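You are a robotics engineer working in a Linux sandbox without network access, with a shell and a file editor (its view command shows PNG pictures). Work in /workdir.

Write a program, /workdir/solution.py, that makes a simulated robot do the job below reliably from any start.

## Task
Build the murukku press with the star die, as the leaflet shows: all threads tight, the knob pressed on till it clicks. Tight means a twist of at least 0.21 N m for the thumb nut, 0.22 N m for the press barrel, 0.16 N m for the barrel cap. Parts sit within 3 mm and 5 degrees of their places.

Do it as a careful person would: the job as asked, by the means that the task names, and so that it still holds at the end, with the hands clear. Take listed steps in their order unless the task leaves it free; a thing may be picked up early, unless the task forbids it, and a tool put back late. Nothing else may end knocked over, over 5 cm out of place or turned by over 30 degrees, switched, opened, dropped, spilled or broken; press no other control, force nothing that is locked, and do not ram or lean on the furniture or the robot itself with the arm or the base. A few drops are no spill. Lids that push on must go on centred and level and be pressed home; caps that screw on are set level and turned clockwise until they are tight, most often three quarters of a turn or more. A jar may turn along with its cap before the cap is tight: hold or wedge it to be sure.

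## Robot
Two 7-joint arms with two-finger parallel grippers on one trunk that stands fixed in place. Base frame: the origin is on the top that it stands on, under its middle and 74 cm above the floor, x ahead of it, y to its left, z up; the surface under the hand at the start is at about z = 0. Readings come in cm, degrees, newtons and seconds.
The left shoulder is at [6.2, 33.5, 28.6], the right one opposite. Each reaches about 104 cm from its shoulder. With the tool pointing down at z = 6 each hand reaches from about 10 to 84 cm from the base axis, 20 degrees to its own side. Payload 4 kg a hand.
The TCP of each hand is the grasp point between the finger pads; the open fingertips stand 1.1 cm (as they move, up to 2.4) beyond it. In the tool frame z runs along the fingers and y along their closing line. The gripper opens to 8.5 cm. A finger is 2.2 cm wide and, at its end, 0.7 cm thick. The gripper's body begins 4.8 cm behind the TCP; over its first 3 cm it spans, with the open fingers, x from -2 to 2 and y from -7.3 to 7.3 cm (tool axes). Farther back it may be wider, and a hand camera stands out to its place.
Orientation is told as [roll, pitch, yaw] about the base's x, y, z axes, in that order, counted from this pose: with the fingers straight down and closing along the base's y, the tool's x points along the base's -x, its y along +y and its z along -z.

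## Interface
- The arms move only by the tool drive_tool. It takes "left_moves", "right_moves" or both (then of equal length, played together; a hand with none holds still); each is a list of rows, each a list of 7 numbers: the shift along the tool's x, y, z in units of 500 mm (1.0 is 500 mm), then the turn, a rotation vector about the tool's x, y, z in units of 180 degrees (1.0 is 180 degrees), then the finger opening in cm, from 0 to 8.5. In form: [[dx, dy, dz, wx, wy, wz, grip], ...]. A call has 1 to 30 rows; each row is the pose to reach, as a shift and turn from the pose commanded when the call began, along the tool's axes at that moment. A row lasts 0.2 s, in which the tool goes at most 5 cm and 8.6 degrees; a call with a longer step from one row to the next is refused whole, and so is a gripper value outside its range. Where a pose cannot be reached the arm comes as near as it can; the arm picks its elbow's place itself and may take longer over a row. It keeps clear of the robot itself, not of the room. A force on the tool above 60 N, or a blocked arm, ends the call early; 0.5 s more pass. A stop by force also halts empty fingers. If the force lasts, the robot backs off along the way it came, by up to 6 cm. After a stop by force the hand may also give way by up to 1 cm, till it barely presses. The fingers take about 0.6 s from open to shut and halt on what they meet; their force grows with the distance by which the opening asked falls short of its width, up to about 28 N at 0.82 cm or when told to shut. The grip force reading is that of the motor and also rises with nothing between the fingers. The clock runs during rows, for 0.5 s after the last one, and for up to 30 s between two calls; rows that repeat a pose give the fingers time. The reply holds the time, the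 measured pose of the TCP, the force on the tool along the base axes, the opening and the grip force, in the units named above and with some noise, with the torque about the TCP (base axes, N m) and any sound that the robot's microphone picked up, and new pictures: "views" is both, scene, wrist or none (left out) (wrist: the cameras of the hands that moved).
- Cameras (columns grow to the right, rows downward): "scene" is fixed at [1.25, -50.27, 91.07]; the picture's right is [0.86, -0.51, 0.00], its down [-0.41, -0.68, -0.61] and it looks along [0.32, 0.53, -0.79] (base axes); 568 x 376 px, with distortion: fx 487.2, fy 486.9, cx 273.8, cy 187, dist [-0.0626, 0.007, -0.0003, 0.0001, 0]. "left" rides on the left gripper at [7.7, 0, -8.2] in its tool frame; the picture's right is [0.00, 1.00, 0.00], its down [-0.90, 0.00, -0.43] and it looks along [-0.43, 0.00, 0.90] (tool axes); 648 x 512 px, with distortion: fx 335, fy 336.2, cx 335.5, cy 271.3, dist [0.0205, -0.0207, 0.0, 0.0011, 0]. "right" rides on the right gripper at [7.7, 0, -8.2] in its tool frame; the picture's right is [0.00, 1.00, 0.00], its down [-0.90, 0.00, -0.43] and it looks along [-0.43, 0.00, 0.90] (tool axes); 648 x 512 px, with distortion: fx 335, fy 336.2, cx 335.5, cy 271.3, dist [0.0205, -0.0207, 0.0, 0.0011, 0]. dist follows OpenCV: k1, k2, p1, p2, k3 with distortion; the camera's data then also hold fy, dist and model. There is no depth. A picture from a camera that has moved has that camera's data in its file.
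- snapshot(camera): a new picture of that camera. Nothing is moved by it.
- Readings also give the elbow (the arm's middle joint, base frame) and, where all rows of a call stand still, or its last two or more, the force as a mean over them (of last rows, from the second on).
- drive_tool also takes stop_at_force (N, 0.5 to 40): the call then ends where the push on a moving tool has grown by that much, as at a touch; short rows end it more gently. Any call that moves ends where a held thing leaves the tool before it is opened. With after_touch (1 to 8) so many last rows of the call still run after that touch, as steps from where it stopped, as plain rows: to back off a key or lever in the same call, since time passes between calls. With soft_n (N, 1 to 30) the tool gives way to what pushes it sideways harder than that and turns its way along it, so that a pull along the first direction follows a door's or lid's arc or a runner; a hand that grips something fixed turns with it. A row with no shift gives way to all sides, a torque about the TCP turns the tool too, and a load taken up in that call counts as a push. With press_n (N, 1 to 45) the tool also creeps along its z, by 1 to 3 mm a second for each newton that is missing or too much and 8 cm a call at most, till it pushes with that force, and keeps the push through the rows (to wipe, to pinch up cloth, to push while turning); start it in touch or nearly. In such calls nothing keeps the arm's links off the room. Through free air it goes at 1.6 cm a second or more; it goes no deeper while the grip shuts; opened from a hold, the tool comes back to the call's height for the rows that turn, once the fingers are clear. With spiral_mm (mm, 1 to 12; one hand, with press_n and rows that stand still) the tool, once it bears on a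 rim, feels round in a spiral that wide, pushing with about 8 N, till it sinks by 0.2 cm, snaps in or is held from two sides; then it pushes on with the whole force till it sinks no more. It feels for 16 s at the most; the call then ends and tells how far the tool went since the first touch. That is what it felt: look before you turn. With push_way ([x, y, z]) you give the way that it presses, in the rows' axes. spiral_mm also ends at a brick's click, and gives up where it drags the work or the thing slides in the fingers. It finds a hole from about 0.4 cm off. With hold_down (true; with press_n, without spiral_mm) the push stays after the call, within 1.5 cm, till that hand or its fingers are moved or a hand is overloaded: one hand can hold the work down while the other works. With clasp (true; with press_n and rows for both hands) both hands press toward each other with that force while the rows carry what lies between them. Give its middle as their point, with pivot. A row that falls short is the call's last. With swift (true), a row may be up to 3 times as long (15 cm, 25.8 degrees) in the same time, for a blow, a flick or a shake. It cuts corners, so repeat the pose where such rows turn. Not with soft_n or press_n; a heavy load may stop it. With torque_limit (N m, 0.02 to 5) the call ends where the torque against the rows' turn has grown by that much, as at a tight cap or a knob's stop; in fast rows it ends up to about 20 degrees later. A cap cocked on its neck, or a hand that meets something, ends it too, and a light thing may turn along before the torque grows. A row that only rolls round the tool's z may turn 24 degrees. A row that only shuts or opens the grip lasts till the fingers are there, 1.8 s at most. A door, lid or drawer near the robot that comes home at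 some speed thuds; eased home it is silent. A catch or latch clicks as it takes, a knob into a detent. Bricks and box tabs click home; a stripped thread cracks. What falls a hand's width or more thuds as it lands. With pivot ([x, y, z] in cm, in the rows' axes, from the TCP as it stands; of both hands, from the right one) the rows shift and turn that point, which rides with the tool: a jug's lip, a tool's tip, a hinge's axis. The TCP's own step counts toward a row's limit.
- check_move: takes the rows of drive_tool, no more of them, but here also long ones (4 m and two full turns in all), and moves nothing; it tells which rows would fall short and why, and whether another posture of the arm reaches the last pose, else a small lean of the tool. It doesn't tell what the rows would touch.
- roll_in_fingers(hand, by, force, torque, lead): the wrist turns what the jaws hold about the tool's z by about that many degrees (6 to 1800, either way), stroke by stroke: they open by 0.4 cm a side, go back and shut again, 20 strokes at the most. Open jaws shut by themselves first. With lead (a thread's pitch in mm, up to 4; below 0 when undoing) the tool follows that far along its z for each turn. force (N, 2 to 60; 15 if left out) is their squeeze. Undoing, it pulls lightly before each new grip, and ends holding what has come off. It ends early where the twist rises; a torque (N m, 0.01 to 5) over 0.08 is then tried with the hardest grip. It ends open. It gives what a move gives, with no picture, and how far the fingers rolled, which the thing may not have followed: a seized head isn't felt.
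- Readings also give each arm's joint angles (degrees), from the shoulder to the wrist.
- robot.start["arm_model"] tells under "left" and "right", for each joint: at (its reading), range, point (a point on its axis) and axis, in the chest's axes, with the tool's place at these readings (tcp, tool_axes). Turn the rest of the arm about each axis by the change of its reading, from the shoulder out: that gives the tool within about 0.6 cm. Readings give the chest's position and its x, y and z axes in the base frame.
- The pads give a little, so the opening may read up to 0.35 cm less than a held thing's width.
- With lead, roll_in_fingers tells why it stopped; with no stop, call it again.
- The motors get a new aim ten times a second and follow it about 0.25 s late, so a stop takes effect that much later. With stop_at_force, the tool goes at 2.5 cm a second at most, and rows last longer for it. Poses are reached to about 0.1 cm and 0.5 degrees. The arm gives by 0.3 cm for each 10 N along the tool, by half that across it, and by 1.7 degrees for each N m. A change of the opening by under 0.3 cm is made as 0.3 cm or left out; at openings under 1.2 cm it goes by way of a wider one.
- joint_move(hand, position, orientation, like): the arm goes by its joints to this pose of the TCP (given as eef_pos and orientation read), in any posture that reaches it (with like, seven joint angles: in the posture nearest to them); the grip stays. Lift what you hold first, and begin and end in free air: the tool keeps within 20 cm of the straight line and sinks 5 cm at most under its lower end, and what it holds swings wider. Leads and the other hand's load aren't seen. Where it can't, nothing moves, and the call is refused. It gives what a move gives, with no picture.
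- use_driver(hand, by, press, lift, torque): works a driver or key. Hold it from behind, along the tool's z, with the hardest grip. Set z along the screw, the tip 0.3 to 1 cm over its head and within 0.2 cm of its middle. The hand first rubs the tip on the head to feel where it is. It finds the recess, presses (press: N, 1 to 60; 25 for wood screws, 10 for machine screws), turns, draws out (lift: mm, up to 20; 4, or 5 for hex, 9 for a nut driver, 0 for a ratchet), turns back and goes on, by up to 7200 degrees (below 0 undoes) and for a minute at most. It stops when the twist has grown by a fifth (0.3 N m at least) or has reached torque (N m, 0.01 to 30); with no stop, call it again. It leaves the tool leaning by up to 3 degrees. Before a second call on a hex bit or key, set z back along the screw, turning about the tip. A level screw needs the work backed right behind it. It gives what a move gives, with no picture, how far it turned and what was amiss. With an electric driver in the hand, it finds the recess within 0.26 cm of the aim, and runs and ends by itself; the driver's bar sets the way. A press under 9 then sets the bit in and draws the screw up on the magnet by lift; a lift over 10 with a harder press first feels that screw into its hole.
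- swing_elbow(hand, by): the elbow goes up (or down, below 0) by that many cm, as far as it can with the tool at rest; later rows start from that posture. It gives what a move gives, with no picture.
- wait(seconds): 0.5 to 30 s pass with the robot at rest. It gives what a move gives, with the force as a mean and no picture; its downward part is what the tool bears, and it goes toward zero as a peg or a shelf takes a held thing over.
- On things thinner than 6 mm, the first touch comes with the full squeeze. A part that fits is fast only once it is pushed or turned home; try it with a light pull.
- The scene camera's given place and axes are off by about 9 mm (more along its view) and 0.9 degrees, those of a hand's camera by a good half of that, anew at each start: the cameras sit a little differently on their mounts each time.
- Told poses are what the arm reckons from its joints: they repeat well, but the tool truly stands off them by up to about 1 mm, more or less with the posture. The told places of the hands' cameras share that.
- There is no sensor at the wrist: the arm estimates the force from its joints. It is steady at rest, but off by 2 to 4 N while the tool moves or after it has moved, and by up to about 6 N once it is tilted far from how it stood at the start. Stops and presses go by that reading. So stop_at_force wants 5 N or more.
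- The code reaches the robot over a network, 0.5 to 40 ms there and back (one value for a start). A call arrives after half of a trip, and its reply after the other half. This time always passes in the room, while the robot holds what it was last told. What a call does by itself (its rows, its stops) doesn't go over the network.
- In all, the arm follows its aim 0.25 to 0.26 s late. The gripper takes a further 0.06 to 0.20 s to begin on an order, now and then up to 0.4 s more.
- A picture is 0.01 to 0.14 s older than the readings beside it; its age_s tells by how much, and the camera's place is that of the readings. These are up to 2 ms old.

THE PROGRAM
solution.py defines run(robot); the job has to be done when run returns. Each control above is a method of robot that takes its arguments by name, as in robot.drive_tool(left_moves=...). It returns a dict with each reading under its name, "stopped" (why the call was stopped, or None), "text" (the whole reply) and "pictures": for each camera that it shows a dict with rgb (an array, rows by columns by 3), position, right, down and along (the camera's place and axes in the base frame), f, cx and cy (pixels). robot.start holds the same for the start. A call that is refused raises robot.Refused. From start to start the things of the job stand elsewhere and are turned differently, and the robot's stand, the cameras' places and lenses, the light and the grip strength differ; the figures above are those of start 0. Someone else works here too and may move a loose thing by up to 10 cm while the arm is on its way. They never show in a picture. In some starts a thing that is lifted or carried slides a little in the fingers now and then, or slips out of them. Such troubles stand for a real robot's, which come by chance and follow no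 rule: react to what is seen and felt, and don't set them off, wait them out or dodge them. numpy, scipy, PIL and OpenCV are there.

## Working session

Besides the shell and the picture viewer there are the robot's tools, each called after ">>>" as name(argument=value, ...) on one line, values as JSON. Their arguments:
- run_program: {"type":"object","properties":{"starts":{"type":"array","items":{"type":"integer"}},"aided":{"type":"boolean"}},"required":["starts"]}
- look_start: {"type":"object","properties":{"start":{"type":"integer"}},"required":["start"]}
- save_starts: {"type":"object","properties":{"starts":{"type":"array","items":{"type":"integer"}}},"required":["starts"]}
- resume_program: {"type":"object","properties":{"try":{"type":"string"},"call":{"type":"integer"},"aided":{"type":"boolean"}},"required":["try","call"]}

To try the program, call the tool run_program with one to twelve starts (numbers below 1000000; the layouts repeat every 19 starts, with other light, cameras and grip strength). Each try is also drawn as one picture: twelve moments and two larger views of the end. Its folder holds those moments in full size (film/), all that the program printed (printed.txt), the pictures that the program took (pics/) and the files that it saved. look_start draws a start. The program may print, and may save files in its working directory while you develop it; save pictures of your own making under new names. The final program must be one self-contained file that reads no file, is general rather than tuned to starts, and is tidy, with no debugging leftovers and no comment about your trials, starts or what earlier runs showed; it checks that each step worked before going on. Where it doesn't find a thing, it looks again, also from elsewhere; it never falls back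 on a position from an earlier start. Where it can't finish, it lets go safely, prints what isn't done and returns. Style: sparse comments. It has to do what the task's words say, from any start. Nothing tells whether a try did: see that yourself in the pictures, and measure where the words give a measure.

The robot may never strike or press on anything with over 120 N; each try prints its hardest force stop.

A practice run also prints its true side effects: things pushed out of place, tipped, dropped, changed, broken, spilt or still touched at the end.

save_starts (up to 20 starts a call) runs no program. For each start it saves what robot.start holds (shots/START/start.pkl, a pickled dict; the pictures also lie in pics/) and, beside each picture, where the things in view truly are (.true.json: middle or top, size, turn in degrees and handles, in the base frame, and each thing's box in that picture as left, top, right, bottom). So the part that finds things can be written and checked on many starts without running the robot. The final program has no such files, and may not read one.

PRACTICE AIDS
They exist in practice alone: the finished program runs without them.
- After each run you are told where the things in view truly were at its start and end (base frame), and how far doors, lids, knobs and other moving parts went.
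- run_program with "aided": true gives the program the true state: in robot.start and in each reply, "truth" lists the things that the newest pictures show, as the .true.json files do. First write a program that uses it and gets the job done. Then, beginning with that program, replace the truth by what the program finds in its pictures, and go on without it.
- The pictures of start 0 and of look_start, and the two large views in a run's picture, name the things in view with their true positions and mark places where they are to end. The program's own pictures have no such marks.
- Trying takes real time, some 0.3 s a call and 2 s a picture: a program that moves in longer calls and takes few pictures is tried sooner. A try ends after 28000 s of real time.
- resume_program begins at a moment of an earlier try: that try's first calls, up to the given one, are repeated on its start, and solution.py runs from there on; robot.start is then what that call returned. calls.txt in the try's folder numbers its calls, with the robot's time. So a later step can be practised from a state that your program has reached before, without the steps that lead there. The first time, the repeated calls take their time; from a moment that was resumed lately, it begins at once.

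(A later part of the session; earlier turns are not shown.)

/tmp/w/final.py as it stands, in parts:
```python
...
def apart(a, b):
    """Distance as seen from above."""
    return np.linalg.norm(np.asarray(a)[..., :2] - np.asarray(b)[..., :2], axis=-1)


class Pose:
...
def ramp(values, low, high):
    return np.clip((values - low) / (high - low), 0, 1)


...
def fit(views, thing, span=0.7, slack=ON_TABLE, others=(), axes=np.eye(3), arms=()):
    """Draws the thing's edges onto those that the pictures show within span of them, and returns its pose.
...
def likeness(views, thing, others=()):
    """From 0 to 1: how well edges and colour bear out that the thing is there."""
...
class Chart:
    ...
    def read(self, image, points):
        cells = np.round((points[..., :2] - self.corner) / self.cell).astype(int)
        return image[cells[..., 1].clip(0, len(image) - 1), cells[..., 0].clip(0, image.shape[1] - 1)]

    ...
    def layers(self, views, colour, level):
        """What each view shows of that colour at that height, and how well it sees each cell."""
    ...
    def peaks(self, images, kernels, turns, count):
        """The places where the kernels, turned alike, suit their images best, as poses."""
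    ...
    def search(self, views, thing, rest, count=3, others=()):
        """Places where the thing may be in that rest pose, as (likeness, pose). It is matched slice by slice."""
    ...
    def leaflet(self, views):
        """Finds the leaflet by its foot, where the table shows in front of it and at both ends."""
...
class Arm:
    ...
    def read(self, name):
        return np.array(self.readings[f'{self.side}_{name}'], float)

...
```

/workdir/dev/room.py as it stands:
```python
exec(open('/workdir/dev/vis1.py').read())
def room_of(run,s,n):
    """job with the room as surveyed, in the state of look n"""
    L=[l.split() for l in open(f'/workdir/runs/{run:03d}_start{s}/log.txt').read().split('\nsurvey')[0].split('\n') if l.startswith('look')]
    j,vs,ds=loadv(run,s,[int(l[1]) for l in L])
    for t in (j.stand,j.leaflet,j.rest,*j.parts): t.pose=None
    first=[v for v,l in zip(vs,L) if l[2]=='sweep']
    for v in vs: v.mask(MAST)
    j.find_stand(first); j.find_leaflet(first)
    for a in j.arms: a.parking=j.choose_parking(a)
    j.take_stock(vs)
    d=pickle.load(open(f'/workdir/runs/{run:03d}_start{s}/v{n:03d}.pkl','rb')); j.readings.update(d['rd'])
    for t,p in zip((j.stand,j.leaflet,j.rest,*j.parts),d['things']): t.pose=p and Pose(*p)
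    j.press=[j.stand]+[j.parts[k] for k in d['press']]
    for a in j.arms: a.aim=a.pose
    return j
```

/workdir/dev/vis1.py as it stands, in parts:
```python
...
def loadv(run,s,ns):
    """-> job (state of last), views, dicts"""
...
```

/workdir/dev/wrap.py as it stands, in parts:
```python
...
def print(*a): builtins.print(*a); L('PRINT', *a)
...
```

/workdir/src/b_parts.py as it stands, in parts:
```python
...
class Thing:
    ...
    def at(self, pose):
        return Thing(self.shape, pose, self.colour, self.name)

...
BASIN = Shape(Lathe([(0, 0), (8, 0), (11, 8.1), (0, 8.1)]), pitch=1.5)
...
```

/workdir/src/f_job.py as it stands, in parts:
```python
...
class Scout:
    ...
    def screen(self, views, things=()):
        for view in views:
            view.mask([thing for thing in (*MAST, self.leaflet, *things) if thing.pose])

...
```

```bash
cd /workdir; cat src/a_base.py src/d_arm.py; cat dev/plan_test.py dev/move_test.py dev/mock.py
```

```text
"""Assembles the murukku press. Lengths are in cm, angles in degrees."""
import contextlib
import itertools

import cv2
import numpy as np
from scipy.spatial.transform import Rotation

X, Y, Z = np.eye(3)
HANDS = ('left', 'right')
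DOWN = np.diag([-1.0, 1.0, -1.0])


class Trouble(Exception):
    """A step did not go as planned."""


class Refusal(Trouble):
    """The robot turned a call down and did not move."""


class NoWay(Trouble):
    """Things stand in the way of an arm, which did not move."""


class Covered(Trouble):
    """A part has fallen under the yoke, where no hand can get at it."""


class NoThread(Trouble):
    """A part that screws on sank past the place where its thread should have begun."""


def best(options):
    """Of tuples that begin with a cost, the cheapest; None counts as no option."""
    return min(filter(None, options), key=lambda option: option[0], default=None)


# ---------------------------------------------------------------- geometry

def unit(v):
    v = np.asarray(v, float)
    return v / (np.linalg.norm(v, axis=-1, keepdims=True) + 1e-12)


def spin(axis, degrees):
    a = np.radians(np.asarray(degrees, float))[..., None, None]
    x, y, z = axis
    k = np.array([[0, -z, y], [z, 0, -x], [-y, x, 0]], float)
    return np.eye(3) + np.sin(a) * k + (1 - np.cos(a)) * (k @ k)


def compass(count):
    """That many level directions, evenly spread."""
    return spin(Z, np.linspace(0, 360, count, endpoint=False))[:, :, 0]


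def turn(vector):
    return Rotation.from_rotvec(vector, degrees=True).as_matrix()


def turn_vector(matrix):
    return Rotation.from_matrix(matrix).as_rotvec(degrees=True)


def angle(a, b):
    return np.degrees(np.arccos(np.clip(unit(a) @ unit(b), -1, 1)))


def align(a, b):
    """The smallest rotation that takes direction a to direction b."""
    return turn(unit(np.cross(a, b)) * angle(a, b))


def bearing(v):
    return np.degrees(np.arctan2(v[..., 1], v[..., 0]))


def wrap(degrees, period=360):
    return (degrees + period / 2) % period - period / 2


def apart(a, b):
    """Distance as seen from above."""
    return np.linalg.norm(np.asarray(a)[..., :2] - np.asarray(b)[..., :2], axis=-1)


class Pose:
    def __init__(self, p=(0, 0, 0), R=np.eye(3)):
        self.p, self.R = np.array(p, float), np.array(R, float)

    def __matmul__(self, other):
        return Pose(self(other.p), self.R @ other.R)

    def __call__(self, points):
        return np.asarray(points, float) @ self.R.T + self.p

    def __add__(self, shift):
        return Pose(self.p + shift, self.R)

    def local(self, points):
        return (points - self.p) @ self.R

    def inverse(self):
        return Pose(-self.p @ self.R, self.R.T)

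    @property
    def axis(self):
        return self.R[:, 2]

    @property
    def tilt(self):
        return angle(self.axis, Z)


# ---------------------------------------------------------------- shapes

class Lathe:
    """A body of revolution about an upright axis; the (r, z) outline runs anticlockwise."""
    CELL = 0.02

    def __init__(self, outline, x=0.0, y=0.0):
        self.outline, self.at = np.array(outline, float), np.array([x, y, 0.0])
        self.low = self.outline[:, 1].min() - 0.1
        cells = np.round((self.outline - [0, self.low]) / self.CELL).astype(np.int32)
        self.table = np.zeros(cells.max(0)[::-1] + 5, np.uint8)
        cv2.fillPoly(self.table, [cells], 1)

    def holds(self, points):
        r = np.hypot(points[..., 0] - self.at[0], points[..., 1] - self.at[1])
        rows, columns = self.table.shape
        i = np.clip((points[..., 2] - self.low) / self.CELL + 0.5, 0, rows - 1).astype(int)
        return self.table[i, np.minimum(r / self.CELL + 0.5, columns - 1).astype(int)] > 0

    def distance(self, points):
        flat = np.stack([apart(points, self.at), points[..., 2]], -1)[..., None, :] - self.outline
        sides = np.roll(self.outline, -1, 0) - self.outline
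        along = np.clip((flat * sides).sum(-1) / (sides ** 2).sum(-1), 0, 1)[..., None]
        return np.linalg.norm(flat - along * sides, axis=-1).min(-1) * ~self.holds(points)

    def faces(self):
        ends = np.roll(self.outline, -1, 0)
        return self.outline, ends, unit((ends - self.outline)[:, ::-1] * [1, -1])

    def edges(self, eye):
        """Points, tangents and outward directions of the rims and of the outline seen from eye."""
        starts, ends, normals = self.faces()
        eye = eye - self.at
        for a, b, n, before, last in zip(starts, ends, normals, np.roll(normals, 1, 0), np.roll(starts, 1, 0)):
            bend, width = before[0] * n[1] - before[1] * n[0], np.linalg.norm([b - a, a - last], axis=1).min()
            if a[0] > 0 and bend > 0 and width > 0.1:
                out = compass(int(12 + 14 * a[0]))
                if bend < 0.85 and width > 0.5:
                    # A rounded rim shows only where it is part of the outline.
                    sight = np.c_[out @ eye, np.full(len(out), eye[2])] - a
                    out = out[(sight @ n) * (sight @ before) < 0]
                m = unit(n + before)
                yield self.at + out * a[0] + Z * a[1], np.cross(Z, out), out * m[0] + Z * m[1]
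            count = int(np.linalg.norm(b - a) / 0.33)
            if count and min(a[0], b[0]) > 0 and n[0] > 0.3:
                c = (a[0] - n[1] / n[0] * (eye[2] - a[1])) / (np.hypot(*eye[:2]) + 1e-9)
                if abs(c) < 1:
                    along = a + (b - a) * ((np.arange(count) + 0.5) / count)[:, None]
                    for side in (-1, 1):
                        out = spin(Z, bearing(eye) + side * np.degrees(np.arccos(c)))[:, 0]
                        plane = np.array([out, Z])
                        yield (self.at + along @ plane, np.tile(unit(b - a) @ plane, (count, 1)),
                               np.tile(n @ plane, (count, 1)))

    def skin(self, pitch):
        for a, b, n in zip(*self.faces()):
            count = int(np.linalg.norm(b - a) / pitch + 0.7)
            for r, z in a + (b - a) * ((np.arange(count) + 0.5) / max(count, 1))[:, None]:
                out = compass(int(6.3 * r / pitch))
                yield self.at + out * r + Z * z, out * n[0] + Z * n[1]


class Block:
    def __init__(self, length, width, low, high, x=0.0):
        self.at = np.array([x, 0, (low + high) / 2])
        self.half = np.array([length, width, high - low]) / 2

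    def holds(self, points):
        return (np.abs(points - self.at) < self.half).all(-1)

    def distance(self, points):
        return np.linalg.norm(np.maximum(np.abs(points - self.at) - self.half, 0), axis=-1)

    def edges(self, eye):
        for (along, across), side, level in itertools.product(((X, Y), (Y, X)), (-1, 1), (-1, 1)):
            count = int(self.half @ along * 4.1)
            corner = across * side + Z * level
            steps = np.linspace(-0.9, 0.9, count)[:, None]
            yield (self.at + (corner + along * steps) * self.half, np.tile(along, (count, 1)),
                   np.tile(unit(corner), (count, 1)))

    def skin(self, pitch):
        for k, side in itertools.product(range(3), (-1, 1)):
            counts = np.maximum(1, (2 * self.half / pitch).astype(int))
            axes = [[side] if i == k else (np.arange(n) + 0.5) / n * 2 - 1 for i, n in enumerate(counts)]
            grid = np.array(list(itertools.product(*axes)))
            yield self.at + grid * self.half, np.tile(np.eye(3)[k] * side, (len(grid), 1))


# ---------------------------------------------------------------- arms

STEADY_ELBOW = np.array([1, 1, 0, 1, 1, 1, 1])


def fingertips(gap):
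    """How far the fingertips stand beyond the TCP."""
    return np.interp(gap, [0, 1, 3, 4.8, 5.7, 7, 8.5], [2.38, 2.42, 2.35, 2.1, 1.92, 1.58, 1.08])


def hand_balls(gap):
    """Balls (x, y, z, radius) in the tool frame that fill the hand."""
    tip, pad = fingertips(gap), gap / 2
    quarter = [(1, 0.1, 0.1, 0.1), (1, 0.65, 0.1, 0.1), (0.4, 0.38, 0.4, 0.38), (0.45, 0.72, 1.3, 0.72),
               (0.4, 0.8, 2.4, 0.8), (0.3, 0.95, 3.6, 0.95), (0.4, 1.7, 5.2, 1.5)]
    half = [(side * x, pad + y, tip - z, r) for x, y, z, r in quarter for side in (-1, 1)]
    half += [(0, min(pad + 3, 5.2), -5.5, 2), (0, 5, -8, 2.3), (0, 1.8, -7.2, 2.3), (5.5, 2.5, -16, 3.1)]
    body = [(0, 0, -9.5, 3.9), (0, 0, -13, 4), (0, 0, -18, 4.2), (0, 0, -24, 4.4),
            (8.2, 0, -9.4, 2.3), (5, 0, -11, 2.2), (-4.2, 0, -9.5, 2.3)]
    return np.vstack([half, np.array(half) * [1, -1, 1, 1], body])


def gap_between(balls, others):
    """For each set of balls, the least gap to the others."""
    spans = np.linalg.norm(balls[..., None, :3] - others[:, :3], axis=-1)
    return (spans - balls[..., 3:] - others[:, 3]).min((-1, -2))


def carried(balls, p, R):
    """Balls of the tool frame, as they stand at many poses of the tool."""
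    centres = balls[:, :3] @ R.transpose(0, 2, 1) + p[:, None]
    return np.concatenate([centres, np.broadcast_to(balls[:, 3:], centres.shape[:2] + (1,))], 2)


class Chain:
    """The kinematics of one arm, for many postures at a time."""
    WRIST = 31.0

    def __init__(self, model, chest):
        self.axes, self.points = unit(model['axis']), np.array(model['point']) + chest
        self.tool = Pose(np.array(model['tcp']) + chest, np.array(model['tool_axes']).T)
        self.low, self.high = np.array(model['range'], float).T
        p, R, points, axes = self.forward(-np.array([model['at']], float))
        self.tool, self.points, self.axes = Pose(p[0], R[0]), points[0], axes[0]
        self.shoulder = np.append(self.points[0, :2], self.points[1, 2])

    def forward(self, q):
        R, shift, points, axes = np.tile(np.eye(3), (len(q), 1, 1)), 0, [], []
        for point, axis, degrees in zip(self.points, self.axes, q.T):
            points.append(R @ point + shift)
            axes.append(R @ axis)
            R = R @ spin(axis, degrees)
            shift = points[-1] - R @ point
        return R @ self.tool.p + shift, R @ self.tool.R, np.stack(points, 1), np.stack(axes, 1)

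    def pose(self, q):
        p, R, _, _ = self.forward(q[None])
        return Pose(p[0], R[0])

    def converge(self, q, goal, steps, free=np.ones(7)):
        for _ in range(steps):
            p, R, points, axes = self.forward(q)
            miss = np.hstack([(goal.p - p) / 30, np.radians(turn_vector(goal.R @ R.transpose(0, 2, 1)))])
            error = np.linalg.norm(miss, axis=1)
            if error.max() < 1e-3:
                break
            J = np.concatenate([np.cross(axes, p[:, None] - points) / 30, axes], 2) * free[:, None]
            step = (J @ np.linalg.solve(J.transpose(0, 2, 1) @ J + 1e-3 * np.eye(6), miss[..., None]))[..., 0]
            q = q + np.degrees(step / np.maximum(1, np.abs(step).max(1, keepdims=True) / 0.7))
        return q, error < 3e-3

    def slack(self, q):
        """How far the joints are from their limits."""
        return np.minimum(q - self.low, self.high - q).min(-1)

    def solve(self, goal):
        """Postures that reach the goal, those with the elbow straight up first."""
        wrist = goal.p - goal.axis * self.WRIST - self.shoulder
        if not 24.5 < np.linalg.norm(wrist) < 72.5:
            return []
        seeds = [[bearing(wrist) * self.axes[0, 2], 20, swivel, 100, 0, 60, roll]
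                 for swivel in (0, -30, 30, -60, 60) for roll in (-90, 90)]
        q, reached = self.converge(np.array(seeds), goal, 14, STEADY_ELBOW)
        q = wrap(q)
        q = q[reached & (self.slack(q) > 4)]
        return [a for k, a in enumerate(q) if not k or np.abs(a - q[k - 1]).max() > 5]

    def shifted(self, q, shift):
        """A list with the posture in which the tool is shifted by that much, or an empty one."""
        q, reached = self.converge(q[None], self.pose(q) + shift, 12, STEADY_ELBOW)
        return [q[0]] if reached[0] and self.slack(q[0]) > 3 else []

    def follow(self, q, shift, roll=0.0):
        """The postures on a straight way of the tool, or None where it leaves the reach."""
        start, way = self.pose(q), [q[None]]
        count = int(max(np.linalg.norm(shift) / 2.5, abs(roll) / 15)) + 1
        for share in np.arange(1, count + 1) / count:
            q, reached = self.converge(way[-1], start @ Pose(R=spin(Z, roll * share)) + shift * share, 5)
            if not reached[0] or self.slack(q[0]) < 3:
                return None
            way.append(q)
        return np.vstack(way)

    def links(self, q):
        """Balls that fill the upper arm and the forearm."""
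        points = self.forward(q)[2]
        balls = [np.c_[points[:, a] + (points[:, b] - points[:, a]) * share, np.full(len(q), radius)]
                 for a, b, radius in ((1, 3, 5.6), (3, 5, 5.0)) for share in np.linspace(0.2, 1, 5)]
        return np.stack(balls, 1)


class Arm:
    """One arm: its controls, its readings and what it holds."""

    def __init__(self, robot, side, readings):
        self.robot, self.side, self.readings = robot, side, readings
        self.outward = 1 if side == 'left' else -1
        self.chain = Chain(robot.start['arm_model'][side], np.array(robot.start['chest position']))
        self.column = Thing(COLUMN, Pose(self.chain.shoulder * [1, 1, 0]))
        self.aim, self.grip = self.pose, 8.5
        self.eye = np.zeros(6)
        self.load = self.hold = self.pinch = self.stance = self.parking = None
        self.parked = self.clicked = False

    def read(self, name):
        return np.array(self.readings[f'{self.side}_{name}'], float)

    @property
    def pose(self):
        return Pose(self.read('eef_pos'),
                    Rotation.from_euler('xyz', self.read('orientation'), degrees=True).as_matrix() @ DOWN)

    @property
    def joints(self):
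        return self.read('joint angles')

    @property
    def gap(self):
        return float(self.read('finger_gap'))

    def balls(self, q, gap=None):
        p, R, _, _ = self.chain.forward(q)
        return np.hstack([carried(hand_balls(self.gap if gap is None else gap), p, R), self.chain.links(q)])

    def call(self, control, **arguments):
        try:
            reply = getattr(self.robot, control)(**arguments)
        except self.robot.Refused as refusal:
            raise Refusal(refusal) from refusal
        self.readings.update(reply)
        self.clicked |= any(sound in str(reply.get('heard')) for sound in ('click', 'snap'))
        return reply

    def drive(self, goal=None, grip=None, step=4.0, dwell=0, **options):
        """Moves the tool in a straight line; returns the reply."""
        goal = goal or self.aim
        self.grip = float(np.clip(self.grip if grip is None else grip, 0, 8.5))
        move = self.aim.inverse() @ goal
        twist = turn_vector(move.R)
        count = int(min(max(np.linalg.norm(move.p) / step, np.linalg.norm(twist) / 7) + 1, 30 - dwell))
        shares = np.minimum(np.arange(1, count + dwell + 1) / count, 1)
        rows = [[*(move.p * share / 50).tolist(), *(twist * share / 180).tolist(), self.grip] for share in shares]
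        reply = self.call('drive_tool', **{f'{self.side}_moves': rows}, **options)
        now = self.pose
        if 'spiral_mm' in options or np.linalg.norm(now.p - goal.p) > 0.5 and 'stop_at_force' not in options:
            self.aim = now
        elif 'press_n' in options:
            self.aim = goal + goal.axis * (goal.axis @ (now.p - goal.p))
        elif reply['stopped']:
            way = unit(goal.p - self.aim.p)
            self.aim = goal + way * (way @ (now.p - goal.p))
        else:
            self.aim = goal
        return reply

    def swing(self, q, goal=None):
        """Goes by the joints to the posture q, in which the tool stands at the goal."""
        goal = goal or self.chain.pose(q)
        angles = Rotation.from_matrix(goal.R @ DOWN).as_euler('xyz', degrees=True)
        reply = self.call('joint_move', hand=self.side, position=goal.p.tolist(),
                          orientation=angles.tolist(), like=q.tolist())
        self.aim, self.parked = self.pose if reply['stopped'] else goal, False
        if reply['stopped']:
            raise Trouble(reply['stopped'])

    def glide(self, q, goal=None, splits=4):
        """The same in pieces so short that the tool keeps to the straight way of the joints."""
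        middle = (self.joints + q) / 2
        first, between, last = self.chain.forward(np.array([self.joints, middle, q]))[0]
        if not splits:
            return self.swing(q, goal)
        if np.linalg.norm(between - (first + last) / 2) < 4:
            with contextlib.suppress(Refusal):
                return self.swing(q, goal)
        self.glide(middle, None, splits - 1)
        self.glide(q, goal, splits - 1)
import sys,glob,json,time; sys.path.insert(0,'/workdir/dev'); from mock import Mock
exec(''.join(open(f).read() for f in sorted(glob.glob('/workdir/src/[a-f]_*.py'))))
from multiprocessing import Pool
G=globals(); np.set_printoptions(precision=1,suppress=True,linewidth=200)
ST={1:(29,20),2:(39,20),8:(29,-10),9:(29,20),10:(34,-15),15:(35,-4),16:(24,10),17:(24,5),18:(35,-4),7:(39,-10)}
NAMES={'press yoke':'yoke','thumb nut':'thumb nut','star die':'star die','press barrel':'barrel','plunger':'plunger','barrel cap':'cap','plunger knob':'knob'}
def truth(n):
    d={}
    for f in glob.glob(f'/workdir/shots/{n}/pics/*.true.json'):
        for t in json.load(open(f))['things']: d[t['name'],round(t['centre'][0]),round(t['centre'][1])]=t
    return list(d.values())
class M2(Mock):
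    cut=0
    def drive_tool(s,**k):
        key='left_moves' if k.get('left_moves') else 'right_moves'; cut=k.get('stop_at_force')==7 and s.cut
        if cut: k[key]=(np.array(k[key])*([1-cut/(50*np.linalg.norm(k[key][-1][:3]))]*3+[1]*4)).tolist()
        o=Mock.drive_tool(s,**k); o['stopped']='force' if cut else None; h='left' if k.get('left_moves') else 'right'
        if s.gap[h]==0: s.gap[h]=s.width; o=s.reply()
        if k.get('press_n'): o['heard']='snap'
        return o
    def roll_in_fingers(s,hand,**k): s.t+=20; s.gap[hand]=s.width if k['by']<0 else 7; return s.reply('torque asked',**{'fingers rolled':900})
class V: tool=None
class J(Job):
    def look(s,arm): v=V(); v.arm=arm; v.tool=arm.pose; s.robot.t+=.5; return v
    def screen(s,v): pass
    def find_stand(s,v): s.stand.pose=Pose([*ST.get(s.n,(39,-10)),0],spin(Z,0 if s.n in(15,18) else 90)); return True
    def find_leaflet(s,v):
        t=[t for t in truth(s.n) if 'leaf' in t['name']][0]; R=spin(Z,t['yaw']+90); foot=Pose(np.array(t['centre'])*[1,1,0]-R[:,0]*9.6,R)
        s.leaflet.pose=foot@Pose(Z*.2,spin(Y,-61)); back=foot@Pose(X*LEAFLET_DEPTH,spin(Y,-100)); s.back=b=spin(Z,-90 if s.n in(15,18) else 0)
        s.room.things+=[Thing(LEAFLET,back+back.R[:,0]*-3.4),Thing(WALL,Pose(s.stand.pose.p+b[:,0]*41,b))]; return True
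    def find_parts(s,v):
        rng=np.random.default_rng(s.seed)
        for t in truth(s.n):
            P=Pose(np.array(t['centre'])*[1,1,0]+rng.normal(0,[.15,.15,0]),spin(Z,t['yaw']))
            if t['name'] in NAMES:
                p=[p for p in s.parts if p.name==NAMES[t['name']] and not p.pose][0]
                p.pose=(P if p.name in('yoke','barrel') else Pose(P.p))@p.rests[0]
            if t['name']=='die rest': s.rest.pose=P
        if s.rest.pose.local(s.die.pose.p)[0]>0: s.rest.pose=s.rest.pose@Pose(R=spin(Z,180))
        s.rng=rng
    def mount(s,step):
        p=step.part
        if s.seed>=100 and not s.setbacks:  # fallen anywhere between its place and the stand
            for _ in range(99):
                at=(p.middle+(s.stand.pose.p-p.middle)*s.rng.random()+s.rng.normal(0,5,3))*[1,1,0]
                pose=Pose(at,spin(Z,s.rng.uniform(0,360)))@p.rests[s.rng.integers(p is s.die,len(p.rests))]
                if s.room.clearance(np.c_[pose(p.shape.cloud),p.shape.cloud[:,0]*0][None],[p])[0]>0 and all(apart(at,a.column.pose.p)>9 for a in s.arms): p.pose=pose; break
        s.at=p.middle,p.pose.tilt; s.robot.width=p.width
        Job.mount(s,step)
    def map_table(s,v):
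        L=Pose(s.stand.pose.p,s.back).local(s.chart.points); x,y=L[...,0],L[...,1]
        bad=(x<-40)|(x>41)|(abs(y)>65)|(np.hypot(x-16,y-50)<12)|((abs(x-16)<15)&(abs(y+50)<10))
        s.room.things.append(Clutter(s.chart,bad)); s.elbow_room=s.chart.gaps(bad); s.inland=s.chart.gaps((x<-37)|(x>38)|(abs(y)>62))
    def still_there(s,*a): return True
    def check_hold(s,*a): return 1
    def why(s,arm,a,b):
        q=np.linspace(a,b,30); balls=arm.balls(q); o={}
        for k,t in enumerate(s.room.things):
            if t.pose:
                d=t.distance(balls[...,:3],balls[...,3]).min(-1)
                if d.min()<2.5: o[t.name or k]=d[[0,d.argmin(),-1]].round(1).tolist(),int(d.argmin())
        print('   why',arm.side,a,b,arm.chain.pose(a).p,arm.chain.pose(b).p,o,s.room.arm_clearance(arm,q)[::3],'other',s.room.other(arm).pose.p)
    def travel(s,arm,q,goal=None):
        try: Job.travel(s,arm,q,goal)
        except NoWay: s.notes.append('NOWAY'); raise
    def put_down(s,arm,t):
        p=arm.load; Job.put_down(s,arm,t); s.notes.append(f'->{p.middle[:2].round()}')
        if len(s.notes)>30: raise SystemError
    def hand_over(s,arm):
        t0=time.time(); a=Job.hand_over(s,arm); s.notes.append(f'H{(a.pose@a.hold).p.round()}{time.time()-t0:.0f}s'); return a
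    wrong=True
    def lower(s,arm,step):
        s.robot.cut=step.lead and step.stop-step.home
        if step.part.name=='cap' and s.wrong: s.robot.cut=0; s.wrong=False; s.expected=True
        try: return Job.lower(s,arm,step)
        finally: s.robot.cut=0
    def set_aside(s,step): s.robot.width=step.part.width; Job.set_aside(s,step)
    expected=False
    def free_hands(s):
        if not s.expected: raise SystemError(s.at)
        s.expected=False; Job.free_hands(s)
    def pick(s,arm,part,grasp,op):
        s.robot.width=part.width; tool=part.pose@grasp
        if part.pose.tilt>45 or angle(tool.axis,-Z)>5: s.notes.append(f"{part.name[-4:]}{part.pose.tilt:.0f}:{arm.side[0]}{angle(tool.axis,-Z):.0f}/c{s.room.hand_clearance(tool,[op],[part]):.1f}"+(f"/j3={arm.joints[2]:.0f}" if abs(arm.joints[2])>15 else ''))
        return Job.pick(s,arm,part,grasp,op)
fit=lambda views,thing,*a,**k: thing.pose
likeness=lambda *a: 1
_sw=Arm.swing; HIGH={}
def swing(arm,q,goal=None):
    if arm.load:
        qs=np.linspace(arm.joints,q,8); z=np.array([(arm.chain.pose(x)@arm.hold)(arm.load.shape.cloud)[:,2].min() for x in qs]); dt=np.abs(q-arm.joints).max()/20+.7
        HIGH.setdefault(arm.load.name,[]).append((dt,dt*(z>7.5).mean()))
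    _sw(arm,q,goal)
Arm.swing=swing
def one(a):
    HIGH.clear()
    n=a%100; t0=time.time(); r=M2(G,n); j=J(r); j.n=n; j.seed=a; j.notes=[]
    try: j.build()
    except (Trouble,SystemError) as e: print(a,'FAILED',e)
    print(a,round(r.t),r.n,f'{time.time()-t0:.0f}s',*j.notes,'|',*(f'{k[-3:]} {np.sum(v,0)[1]:.0f}/{np.sum(v,0)[0]:.0f}' for k,v in HIGH.items()),flush=True)
if __name__=='__main__':
    with Pool(2) as P: P.map(one,list(eval(sys.argv[1])),1)
"""planner alone on parts that were moved (seed<100) or have fallen (seed>=100)"""
src=open('/workdir/dev/plan_test.py').read().split("def one(a)")[0]; exec(src)
import copy
_jobs={}
def setup(n,k,seed):
    if n not in _jobs:
        r=M2(G,n); j=J(r); j.n=n; j.seed=n; j.notes=[]; j.wrong=False; j.survey(); _jobs[n]=j,[p.pose for p in j.parts],dict(r.q),dict(r.cmd),dict(j.readings)
    j,poses,q,cmd,rd=_jobs[n]; r=j.robot; r.q,r.cmd,r.gap=dict(q),dict(cmd),dict(left=8.5,right=8.5); j.readings.update(rd); j.notes=[]; j.setbacks=0
    for a in j.arms: a.load=None; a.parked=False; a.aim=a.pose; a.grip=8.5
    for p,P in zip(j.parts,poses): p.pose=P
    j.press=[j.stand]
    for st in j.steps: st.fastened=False
    for st in j.steps[:k]: st.part.pose=st.seat(st.home); j.press.append(st.part)
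    st=j.steps[k]; p=st.part; rng=np.random.default_rng([n,k,seed]); home=p.middle; first=p.pose; r.width=p.width
    for _ in range(999):
        if seed<100:
            pose=first+spin(Z,rng.uniform(0,360))[:,0]*rng.uniform(5,10)
            if p is j.die: pose=pose+Z*-pose.p[2]
        else:
            f=0 if rng.random()<.65 else rng.random()
            at=(home+(j.stand.pose.p-home)*f+rng.normal(0,4.5,3))*[1,1,0]
            i=rng.integers(p is j.die,len(p.rests))
            if p is j.yoke and rng.random()<.7: i=0
            pose=Pose(at,spin(Z,rng.uniform(0,360)))@p.rests[i]
        c=pose(p.shape.cloud); foot=Pose(j.leaflet.pose.p,spin(Z,bearing(j.leaflet.pose.R[:,0]))).local(c)
        if j.room.clearance(np.c_[c,c[:,0]*0][None],[p])[0]>(.5 if seed<100 else 0) and all(apart(c,a.column.pose.p).min()>5.5 for a in j.arms) and not ((foot[:,0]>0)&(abs(foot[:,1])<21)).any(): p.pose=pose; break
    d={t.name or {3:'stand',4:'rest',5:'leaf'}.get(i,i):round(float(t.distance(c).min()),1) for i,t in enumerate(j.room.things) if t.pose and t is not p}
    j.at=p.middle.round(1),round(p.pose.tilt),round(bearing(pose.R[:,0])),{a:b for a,b in d.items() if b<4}
    return j,st
def case(a):
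    j,st=setup(*a); t=time.time()
    try:
        if FULL: j.attempt(lambda st: Job.mount(j,st),st)
        else: j.plan(st)
        ok=True
    except (Trouble,SystemError) as e: print(a,st.part.name,'FAILED',e,*j.at,*j.notes,f'{time.time()-t:.0f}s',flush=True); ok=False
    return a[1],ok
FULL=len(sys.argv)>2
if FULL: J.free_hands=Job.free_hands
if __name__=='__main__':
    with Pool(2) as P: R=P.map(case,eval(sys.argv[1]),8)
    print([(k,sum(not o for kk,o in R if kk==k),sum(kk==k for kk,o in R)) for k in range(8)])
import pickle, numpy as np
from scipy.spatial.transform import Rotation
class Mock:
    class Refused(Exception): pass
    def __init__(s,G,n):
        s.G=G; s.start=pickle.load(open(f'/workdir/shots/{n}/start.pkl','rb')); s.t=0; s.n=0
        s.C={h:G['Chain'](s.start['arm_model'][h],np.array(s.start['chest position'])) for h in('left','right')}
        s.q={h:np.array(s.start[h+'_joint angles'],float) for h in s.C}; s.gap={h:8.5 for h in s.C}; s.log=[]
        s.cmd={h:s.C[h].pose(s.q[h]) for h in s.C}
        s.start.update(s.reply())
    def reply(s,stopped=None,**k):
        o=dict(t=round(s.t,1),stopped=stopped,text='',**k); s.n+=1
        for h in s.C:
            P=s.C[h].pose(s.q[h]); o[h+'_eef_pos']=P.p; o[h+'_orientation']=Rotation.from_matrix(P.R@s.G['DOWN']).as_euler('xyz',degrees=True)
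            o[h+'_joint angles']=s.q[h].copy(); o[h+'_finger_gap']=s.gap[h]; o[h+'_force']=[0,0,0]; o[h+'_finger_force']=0
        return o
    def joint_move(s,hand,position,orientation,like):
        P=s.G['Pose'](position,Rotation.from_euler('xyz',orientation,degrees=True).as_matrix()@s.G['DOWN'])
        q,ok=s.C[hand].converge(np.array([like]),P,30); assert ok[0]
        s.t+=.7+np.abs(q[0]-s.q[hand]).max()/20; s.q[hand]=q[0]; s.cmd[hand]=P; return s.reply()
    def drive_tool(s,left_moves=None,right_moves=None,**k):
        h='left' if left_moves else 'right'; rows=np.array(left_moves or right_moves); assert len(rows)<=30
        d=np.diff(np.vstack([np.zeros(7),rows]),axis=0); assert np.linalg.norm(d[:,:3],axis=1).max()<=.1 and np.linalg.norm(d[:,3:6],axis=1).max()*180<=8.6
        c=s.cmd[h]
        for r in rows:
            P=c@s.G['Pose'](r[:3]*50,s.G['turn'](r[3:6]*180)); q,ok=s.C[h].converge(s.q[h][None],P,10)
            if not ok[0] or s.C[h].slack(q[0])<0: print('MOCK: fell short',h,P.p,q)
            s.q[h]=q[0]; s.cmd[h]=P; s.t+=.2; s.gap[h]=r[6]
        s.t+=.5; return s.reply()
    def wait(s,seconds): s.t+=seconds; return s.reply()
    def snapshot(s,camera): return dict(pictures={camera:s.start['pictures'][camera]})
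```

```bash
cd /workdir; export OMP_NUM_THREADS=1 OPENBLAS_NUM_THREADS=1; time python3 dev/clutter.py 43:122 33:98 33:100 33:103 28:86 33:92 33:93
```

```text
['122 L8 9.6', '98 L3 9.5', '100 L5 10.0', '103 L8 9.0', '86 L10 8.6', '92 L16 12.4', '93 L17 4.2'] [22.0, 22.0, 8.1]
real	2m8.961s
user	3m47.393s
sys	0m2.455s
```

View /workdir/my/a.jpg

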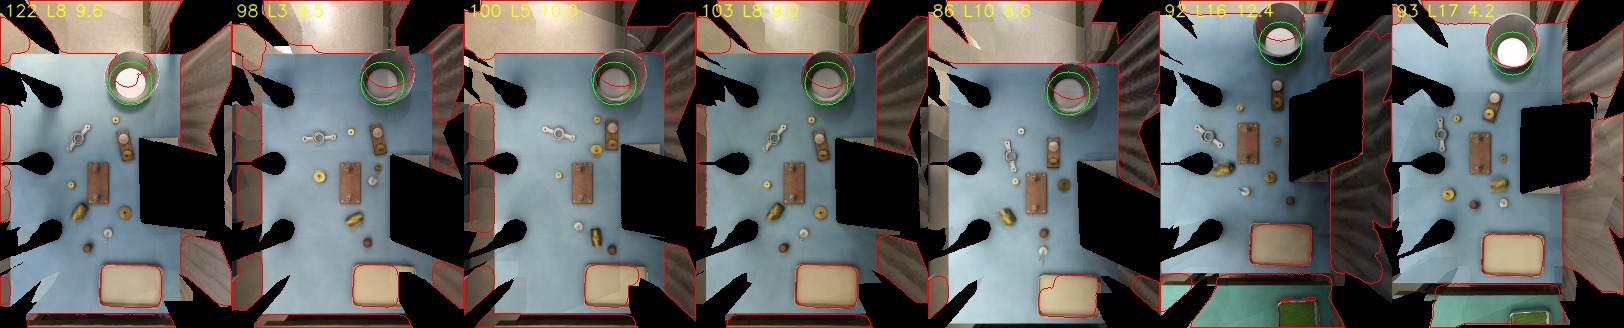

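```bash
cd /workdir; export OMP_NUM_THREADS=1 OPENBLAS_NUM_THREADS=1
cat > dev/basin2.py <<'E'
"""python3 dev/basin2.py RUN:START ..: basin search by the rim's edge"""
exec(open('/workdir/dev/room.py').read())
from multiprocessing import Pool
def one(a):
    run,s=map(int,a.split(':'))
    L=[l.split() for l in open(f'/workdir/runs/{run:03d}_start{s}/log.txt').read().split('\nsurvey')[0].split('\n') if l.startswith('look')]
    j,vs,ds=loadv(run,s,[int(l[1]) for l in L]); k,_,d2=loadv(run,s,len(L)+1)
    for a_,e in zip(j.arms,d2[0]['eyes']): a_.eye=e
    j.leaflet.pose=k.leaflet.pose; j.screen(vs)
    T=[t['centre'] for d in ds for t in d['truth'] or [] if 'basin' in t['name']]; t=time.time()
    if not T: return f'{a} no truth'
    out=f'{a} L{s%19} '
    for col in ('pale','warm'):
        b=Thing(BASIN,None,col)
        o=j.chart.search(vs,b,Pose(),24)
        out+=f' | {col} '+' '.join(f'{i}:{x[0]:.2f}/{apart(x[1].p,T[0]):.0f}' for i,x in enumerate(o) if apart(x[1].p,T[0])<5)[:70]+f' false {max([x[0] for x in o if apart(x[1].p,T[0])>5]+[0]):.2f}'
    out+=f' truth {likeness(vs,b.at(fit(vs,b.at(Pose([*T[0][:2],0])),1.1))):.2f}'
    return out+f' {time.time()-t:.0f}s'
with Pool(2) as P: print('\n'.join(P.map(one,sys.argv[1:],1)))
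E
time python3 dev/basin2.py 43:122 33:98 33:100 33:103 28:86 33:92 33:93 33:94
```

```text
43:122 L8  | pale  false 0.30 | warm  false 0.29 truth 0.76 6s
33:98 no truth
33:100 no truth
33:103 L8  | pale 5:0.21/2 8:0.78/0 9:0.15/4 15:0.23/1 17:0.19/5 false 0.21 | warm 13:0.21/2 18:0.78/0 19:0.15/4 false 0.29 truth 0.77 6s
28:86 L10  | pale  false 0.30 | warm  false 0.28 truth 0.73 5s
33:92 L16  | pale 1:0.64/0 5:0.59/0 6:0.33/1 15:0.22/2 22:0.19/2 false 0.17 | warm 7:0.64/0 false 0.40 truth 0.65 6s
33:93 L17  | pale 0:0.71/0 1:0.22/2 5:0.20/1 10:0.18/3 16:0.14/3 false 0.14 | warm 1:0.71/0 7:0.22/2 11:0.20/1 false 0.30 truth 0.71 5s
33:94 no truth
real	0m19.335s
user	0m34.413s
sys	0m0.620s
```

```bash
cd /workdir; export OMP_NUM_THREADS=1 OPENBLAS_NUM_THREADS=1
cat > dev/basin2.py <<'E'
"""python3 dev/basin2.py RUN:START ..: basin search by the rim's edge"""
exec(open('/workdir/dev/room.py').read())
from multiprocessing import Pool
def rings(self,views,radius,level,count):
    values,weights=self.layers(views,'edge',level)
    half=int(radius/self.cell)+3
    off=np.abs(np.hypot(*np.mgrid[-half:half+1,-half:half+1])*self.cell-radius)<0.6*self.cell
    return list(self.peaks([(values*weights).sum(0)/(weights.sum(0)+1e-3)],[off/off.sum()],[0],count))
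def one(a):
    run,s=map(int,a.split(':'))
    L=[l.split() for l in open(f'/workdir/runs/{run:03d}_start{s}/log.txt').read().split('\nsurvey')[0].split('\n') if l.startswith('look')]
    j,vs,ds=loadv(run,s,[int(l[1]) for l in L]); k,_,d2=loadv(run,s,len(L)+1)
    for a_,e in zip(j.arms,d2[0]['eyes']): a_.eye=e
    j.leaflet.pose=k.leaflet.pose; j.screen(vs); t=time.time()
    for v in vs:
        g=cv2.morphologyEx(v.tones,cv2.MORPH_GRADIENT,np.ones((5,5)))
        v.colours['edge']=ramp(np.linalg.norm(g,axis=2),0.1,0.3)
    b=Thing(BASIN,None,'pale'); o=[]
    for i,P in enumerate(rings(j.chart,vs,11,8.1,12)):
        p=fit(vs,b.at(P),1.1); o.append((likeness(vs,b.at(p)),i,p.p))
    o.sort(key=lambda x:-x[0])
    return f'{a} L{s%19} '+' '.join(f'{x[1]}:{x[0]:.2f}@{x[2][:2].round()}' for x in o[:1]+[x for x in o if apart(x[2],o[0][2])>3][:1])+f' {time.time()-t:.0f}s'
with Pool(2) as P: print('\n'.join(P.map(one,sys.argv[1:],1)))
E
time python3 dev/basin2.py 43:122 33:{92..103} 28:{80..91} 24:{68..79}
```

```text
43:122 L8 0:0.76@[45. 40.] 2:0.28@[ 46. -56.] 1s
33:92 L16 0:0.65@[40. 60.] 7:0.21@[ 38. -39.] 1s
33:93 L17 0:0.71@[40. 55.] 8:0.22@[ 43. -44.] 1s
33:94 L18 4:0.55@[ 85. -20.] 2:0.23@[ -9. -15.] 2s
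33:95 L0 0:0.75@[55. 40.] 3:0.30@[ 49. -56.] 2s
33:96 L1 0:0.68@[45. 70.] 11:0.32@[46. 67.] 1s
33:97 L2 0:0.65@[55. 70.] 11:0.21@[ 56. -27.] 2s
33:98 L3 0:0.71@[55. 40.] 1:0.34@[ 50. -57.] 1s
33:99 L4 0:0.71@[55. 40.] 8:0.34@[ 49. -56.] 1s
33:100 L5 0:0.72@[55. 40.] 11:0.33@[ 48. -57.] 1s
33:101 L6 0:0.80@[55. 40.] 1:0.37@[ 51. -56.] 2s
33:102 L7 0:0.73@[55. 40.] 6:0.48@[67. 60.] 1s
33:103 L8 0:0.77@[45. 40.] 6:0.30@[63. 60.] 2s
28:80 L4 0:0.76@[55. 40.] 2:0.44@[67. 60.] 2s
28:81 L5 0:0.73@[55. 40.] 1:0.32@[ 51. -56.] 1s
28:82 L6 0:0.70@[55. 40.] 7:0.34@[64. 60.] 1s
28:83 L7 0:0.74@[55. 40.] 1:0.40@[ 51. -56.] 2s
28:84 L8 0:0.80@[45. 40.] 1:0.34@[ 42. -57.] 2s
28:85 L9 0:0.65@[45. 70.] 1:0.14@[ 54. -64.] 1s
28:86 L10 0:0.73@[50. 35.] 9:0.32@[80. 41.] 2s
28:87 L11 0:0.75@[55. 40.] 1:0.34@[ 50. -56.] 2s
28:88 L12 0:0.72@[55. 40.] 5:0.33@[63. 60.] 2s
28:89 L13 0:0.77@[55. 40.] 10:0.34@[67. 60.] 2s
28:90 L14 0:0.72@[55. 40.] 9:0.33@[ 49. -56.] 2s
28:91 L15 5:0.54@[ 85. -20.] 4:0.29@[-10. -13.] 2s
24:68 L11 0:0.74@[55. 40.] 5:0.37@[ 48. -57.] 2s
24:69 L12 0:0.73@[55. 40.] 10:0.33@[63. 60.] 1s
24:70 L13 0:0.77@[55. 40.] 3:0.34@[63. 60.] 2s
24:71 L14 0:0.71@[55. 40.] 1:0.29@[ 51. -56.] 2s
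24:72 L15 2:0.55@[ 85. -20.] 8:0.28@[ 24. -62.] 1s
24:73 L16 0:0.63@[40. 60.] 4:0.22@[ 38. -39.] 2s
24:74 L17 0:0.69@[40. 55.] 8:0.23@[ 38. -43.] 1s
24:75 L18 5:0.34@[ -9. -13.] 0:0.31@[ -9. -18.] 3s
24:76 L0 0:0.74@[55. 40.] 2:0.35@[68. 61.] 1s
24:77 L1 0:0.70@[45. 70.] 5:0.11@[ 54. -62.] 1s
24:78 L2 0:0.51@[55. 70.] 3:0.20@[ 51. -31.] 2s
24:79 L3 0:0.73@[55. 40.] 9:0.44@[67. 60.] 1s
real	0m45.287s
user	1m27.351s
sys	0m1.694s
```

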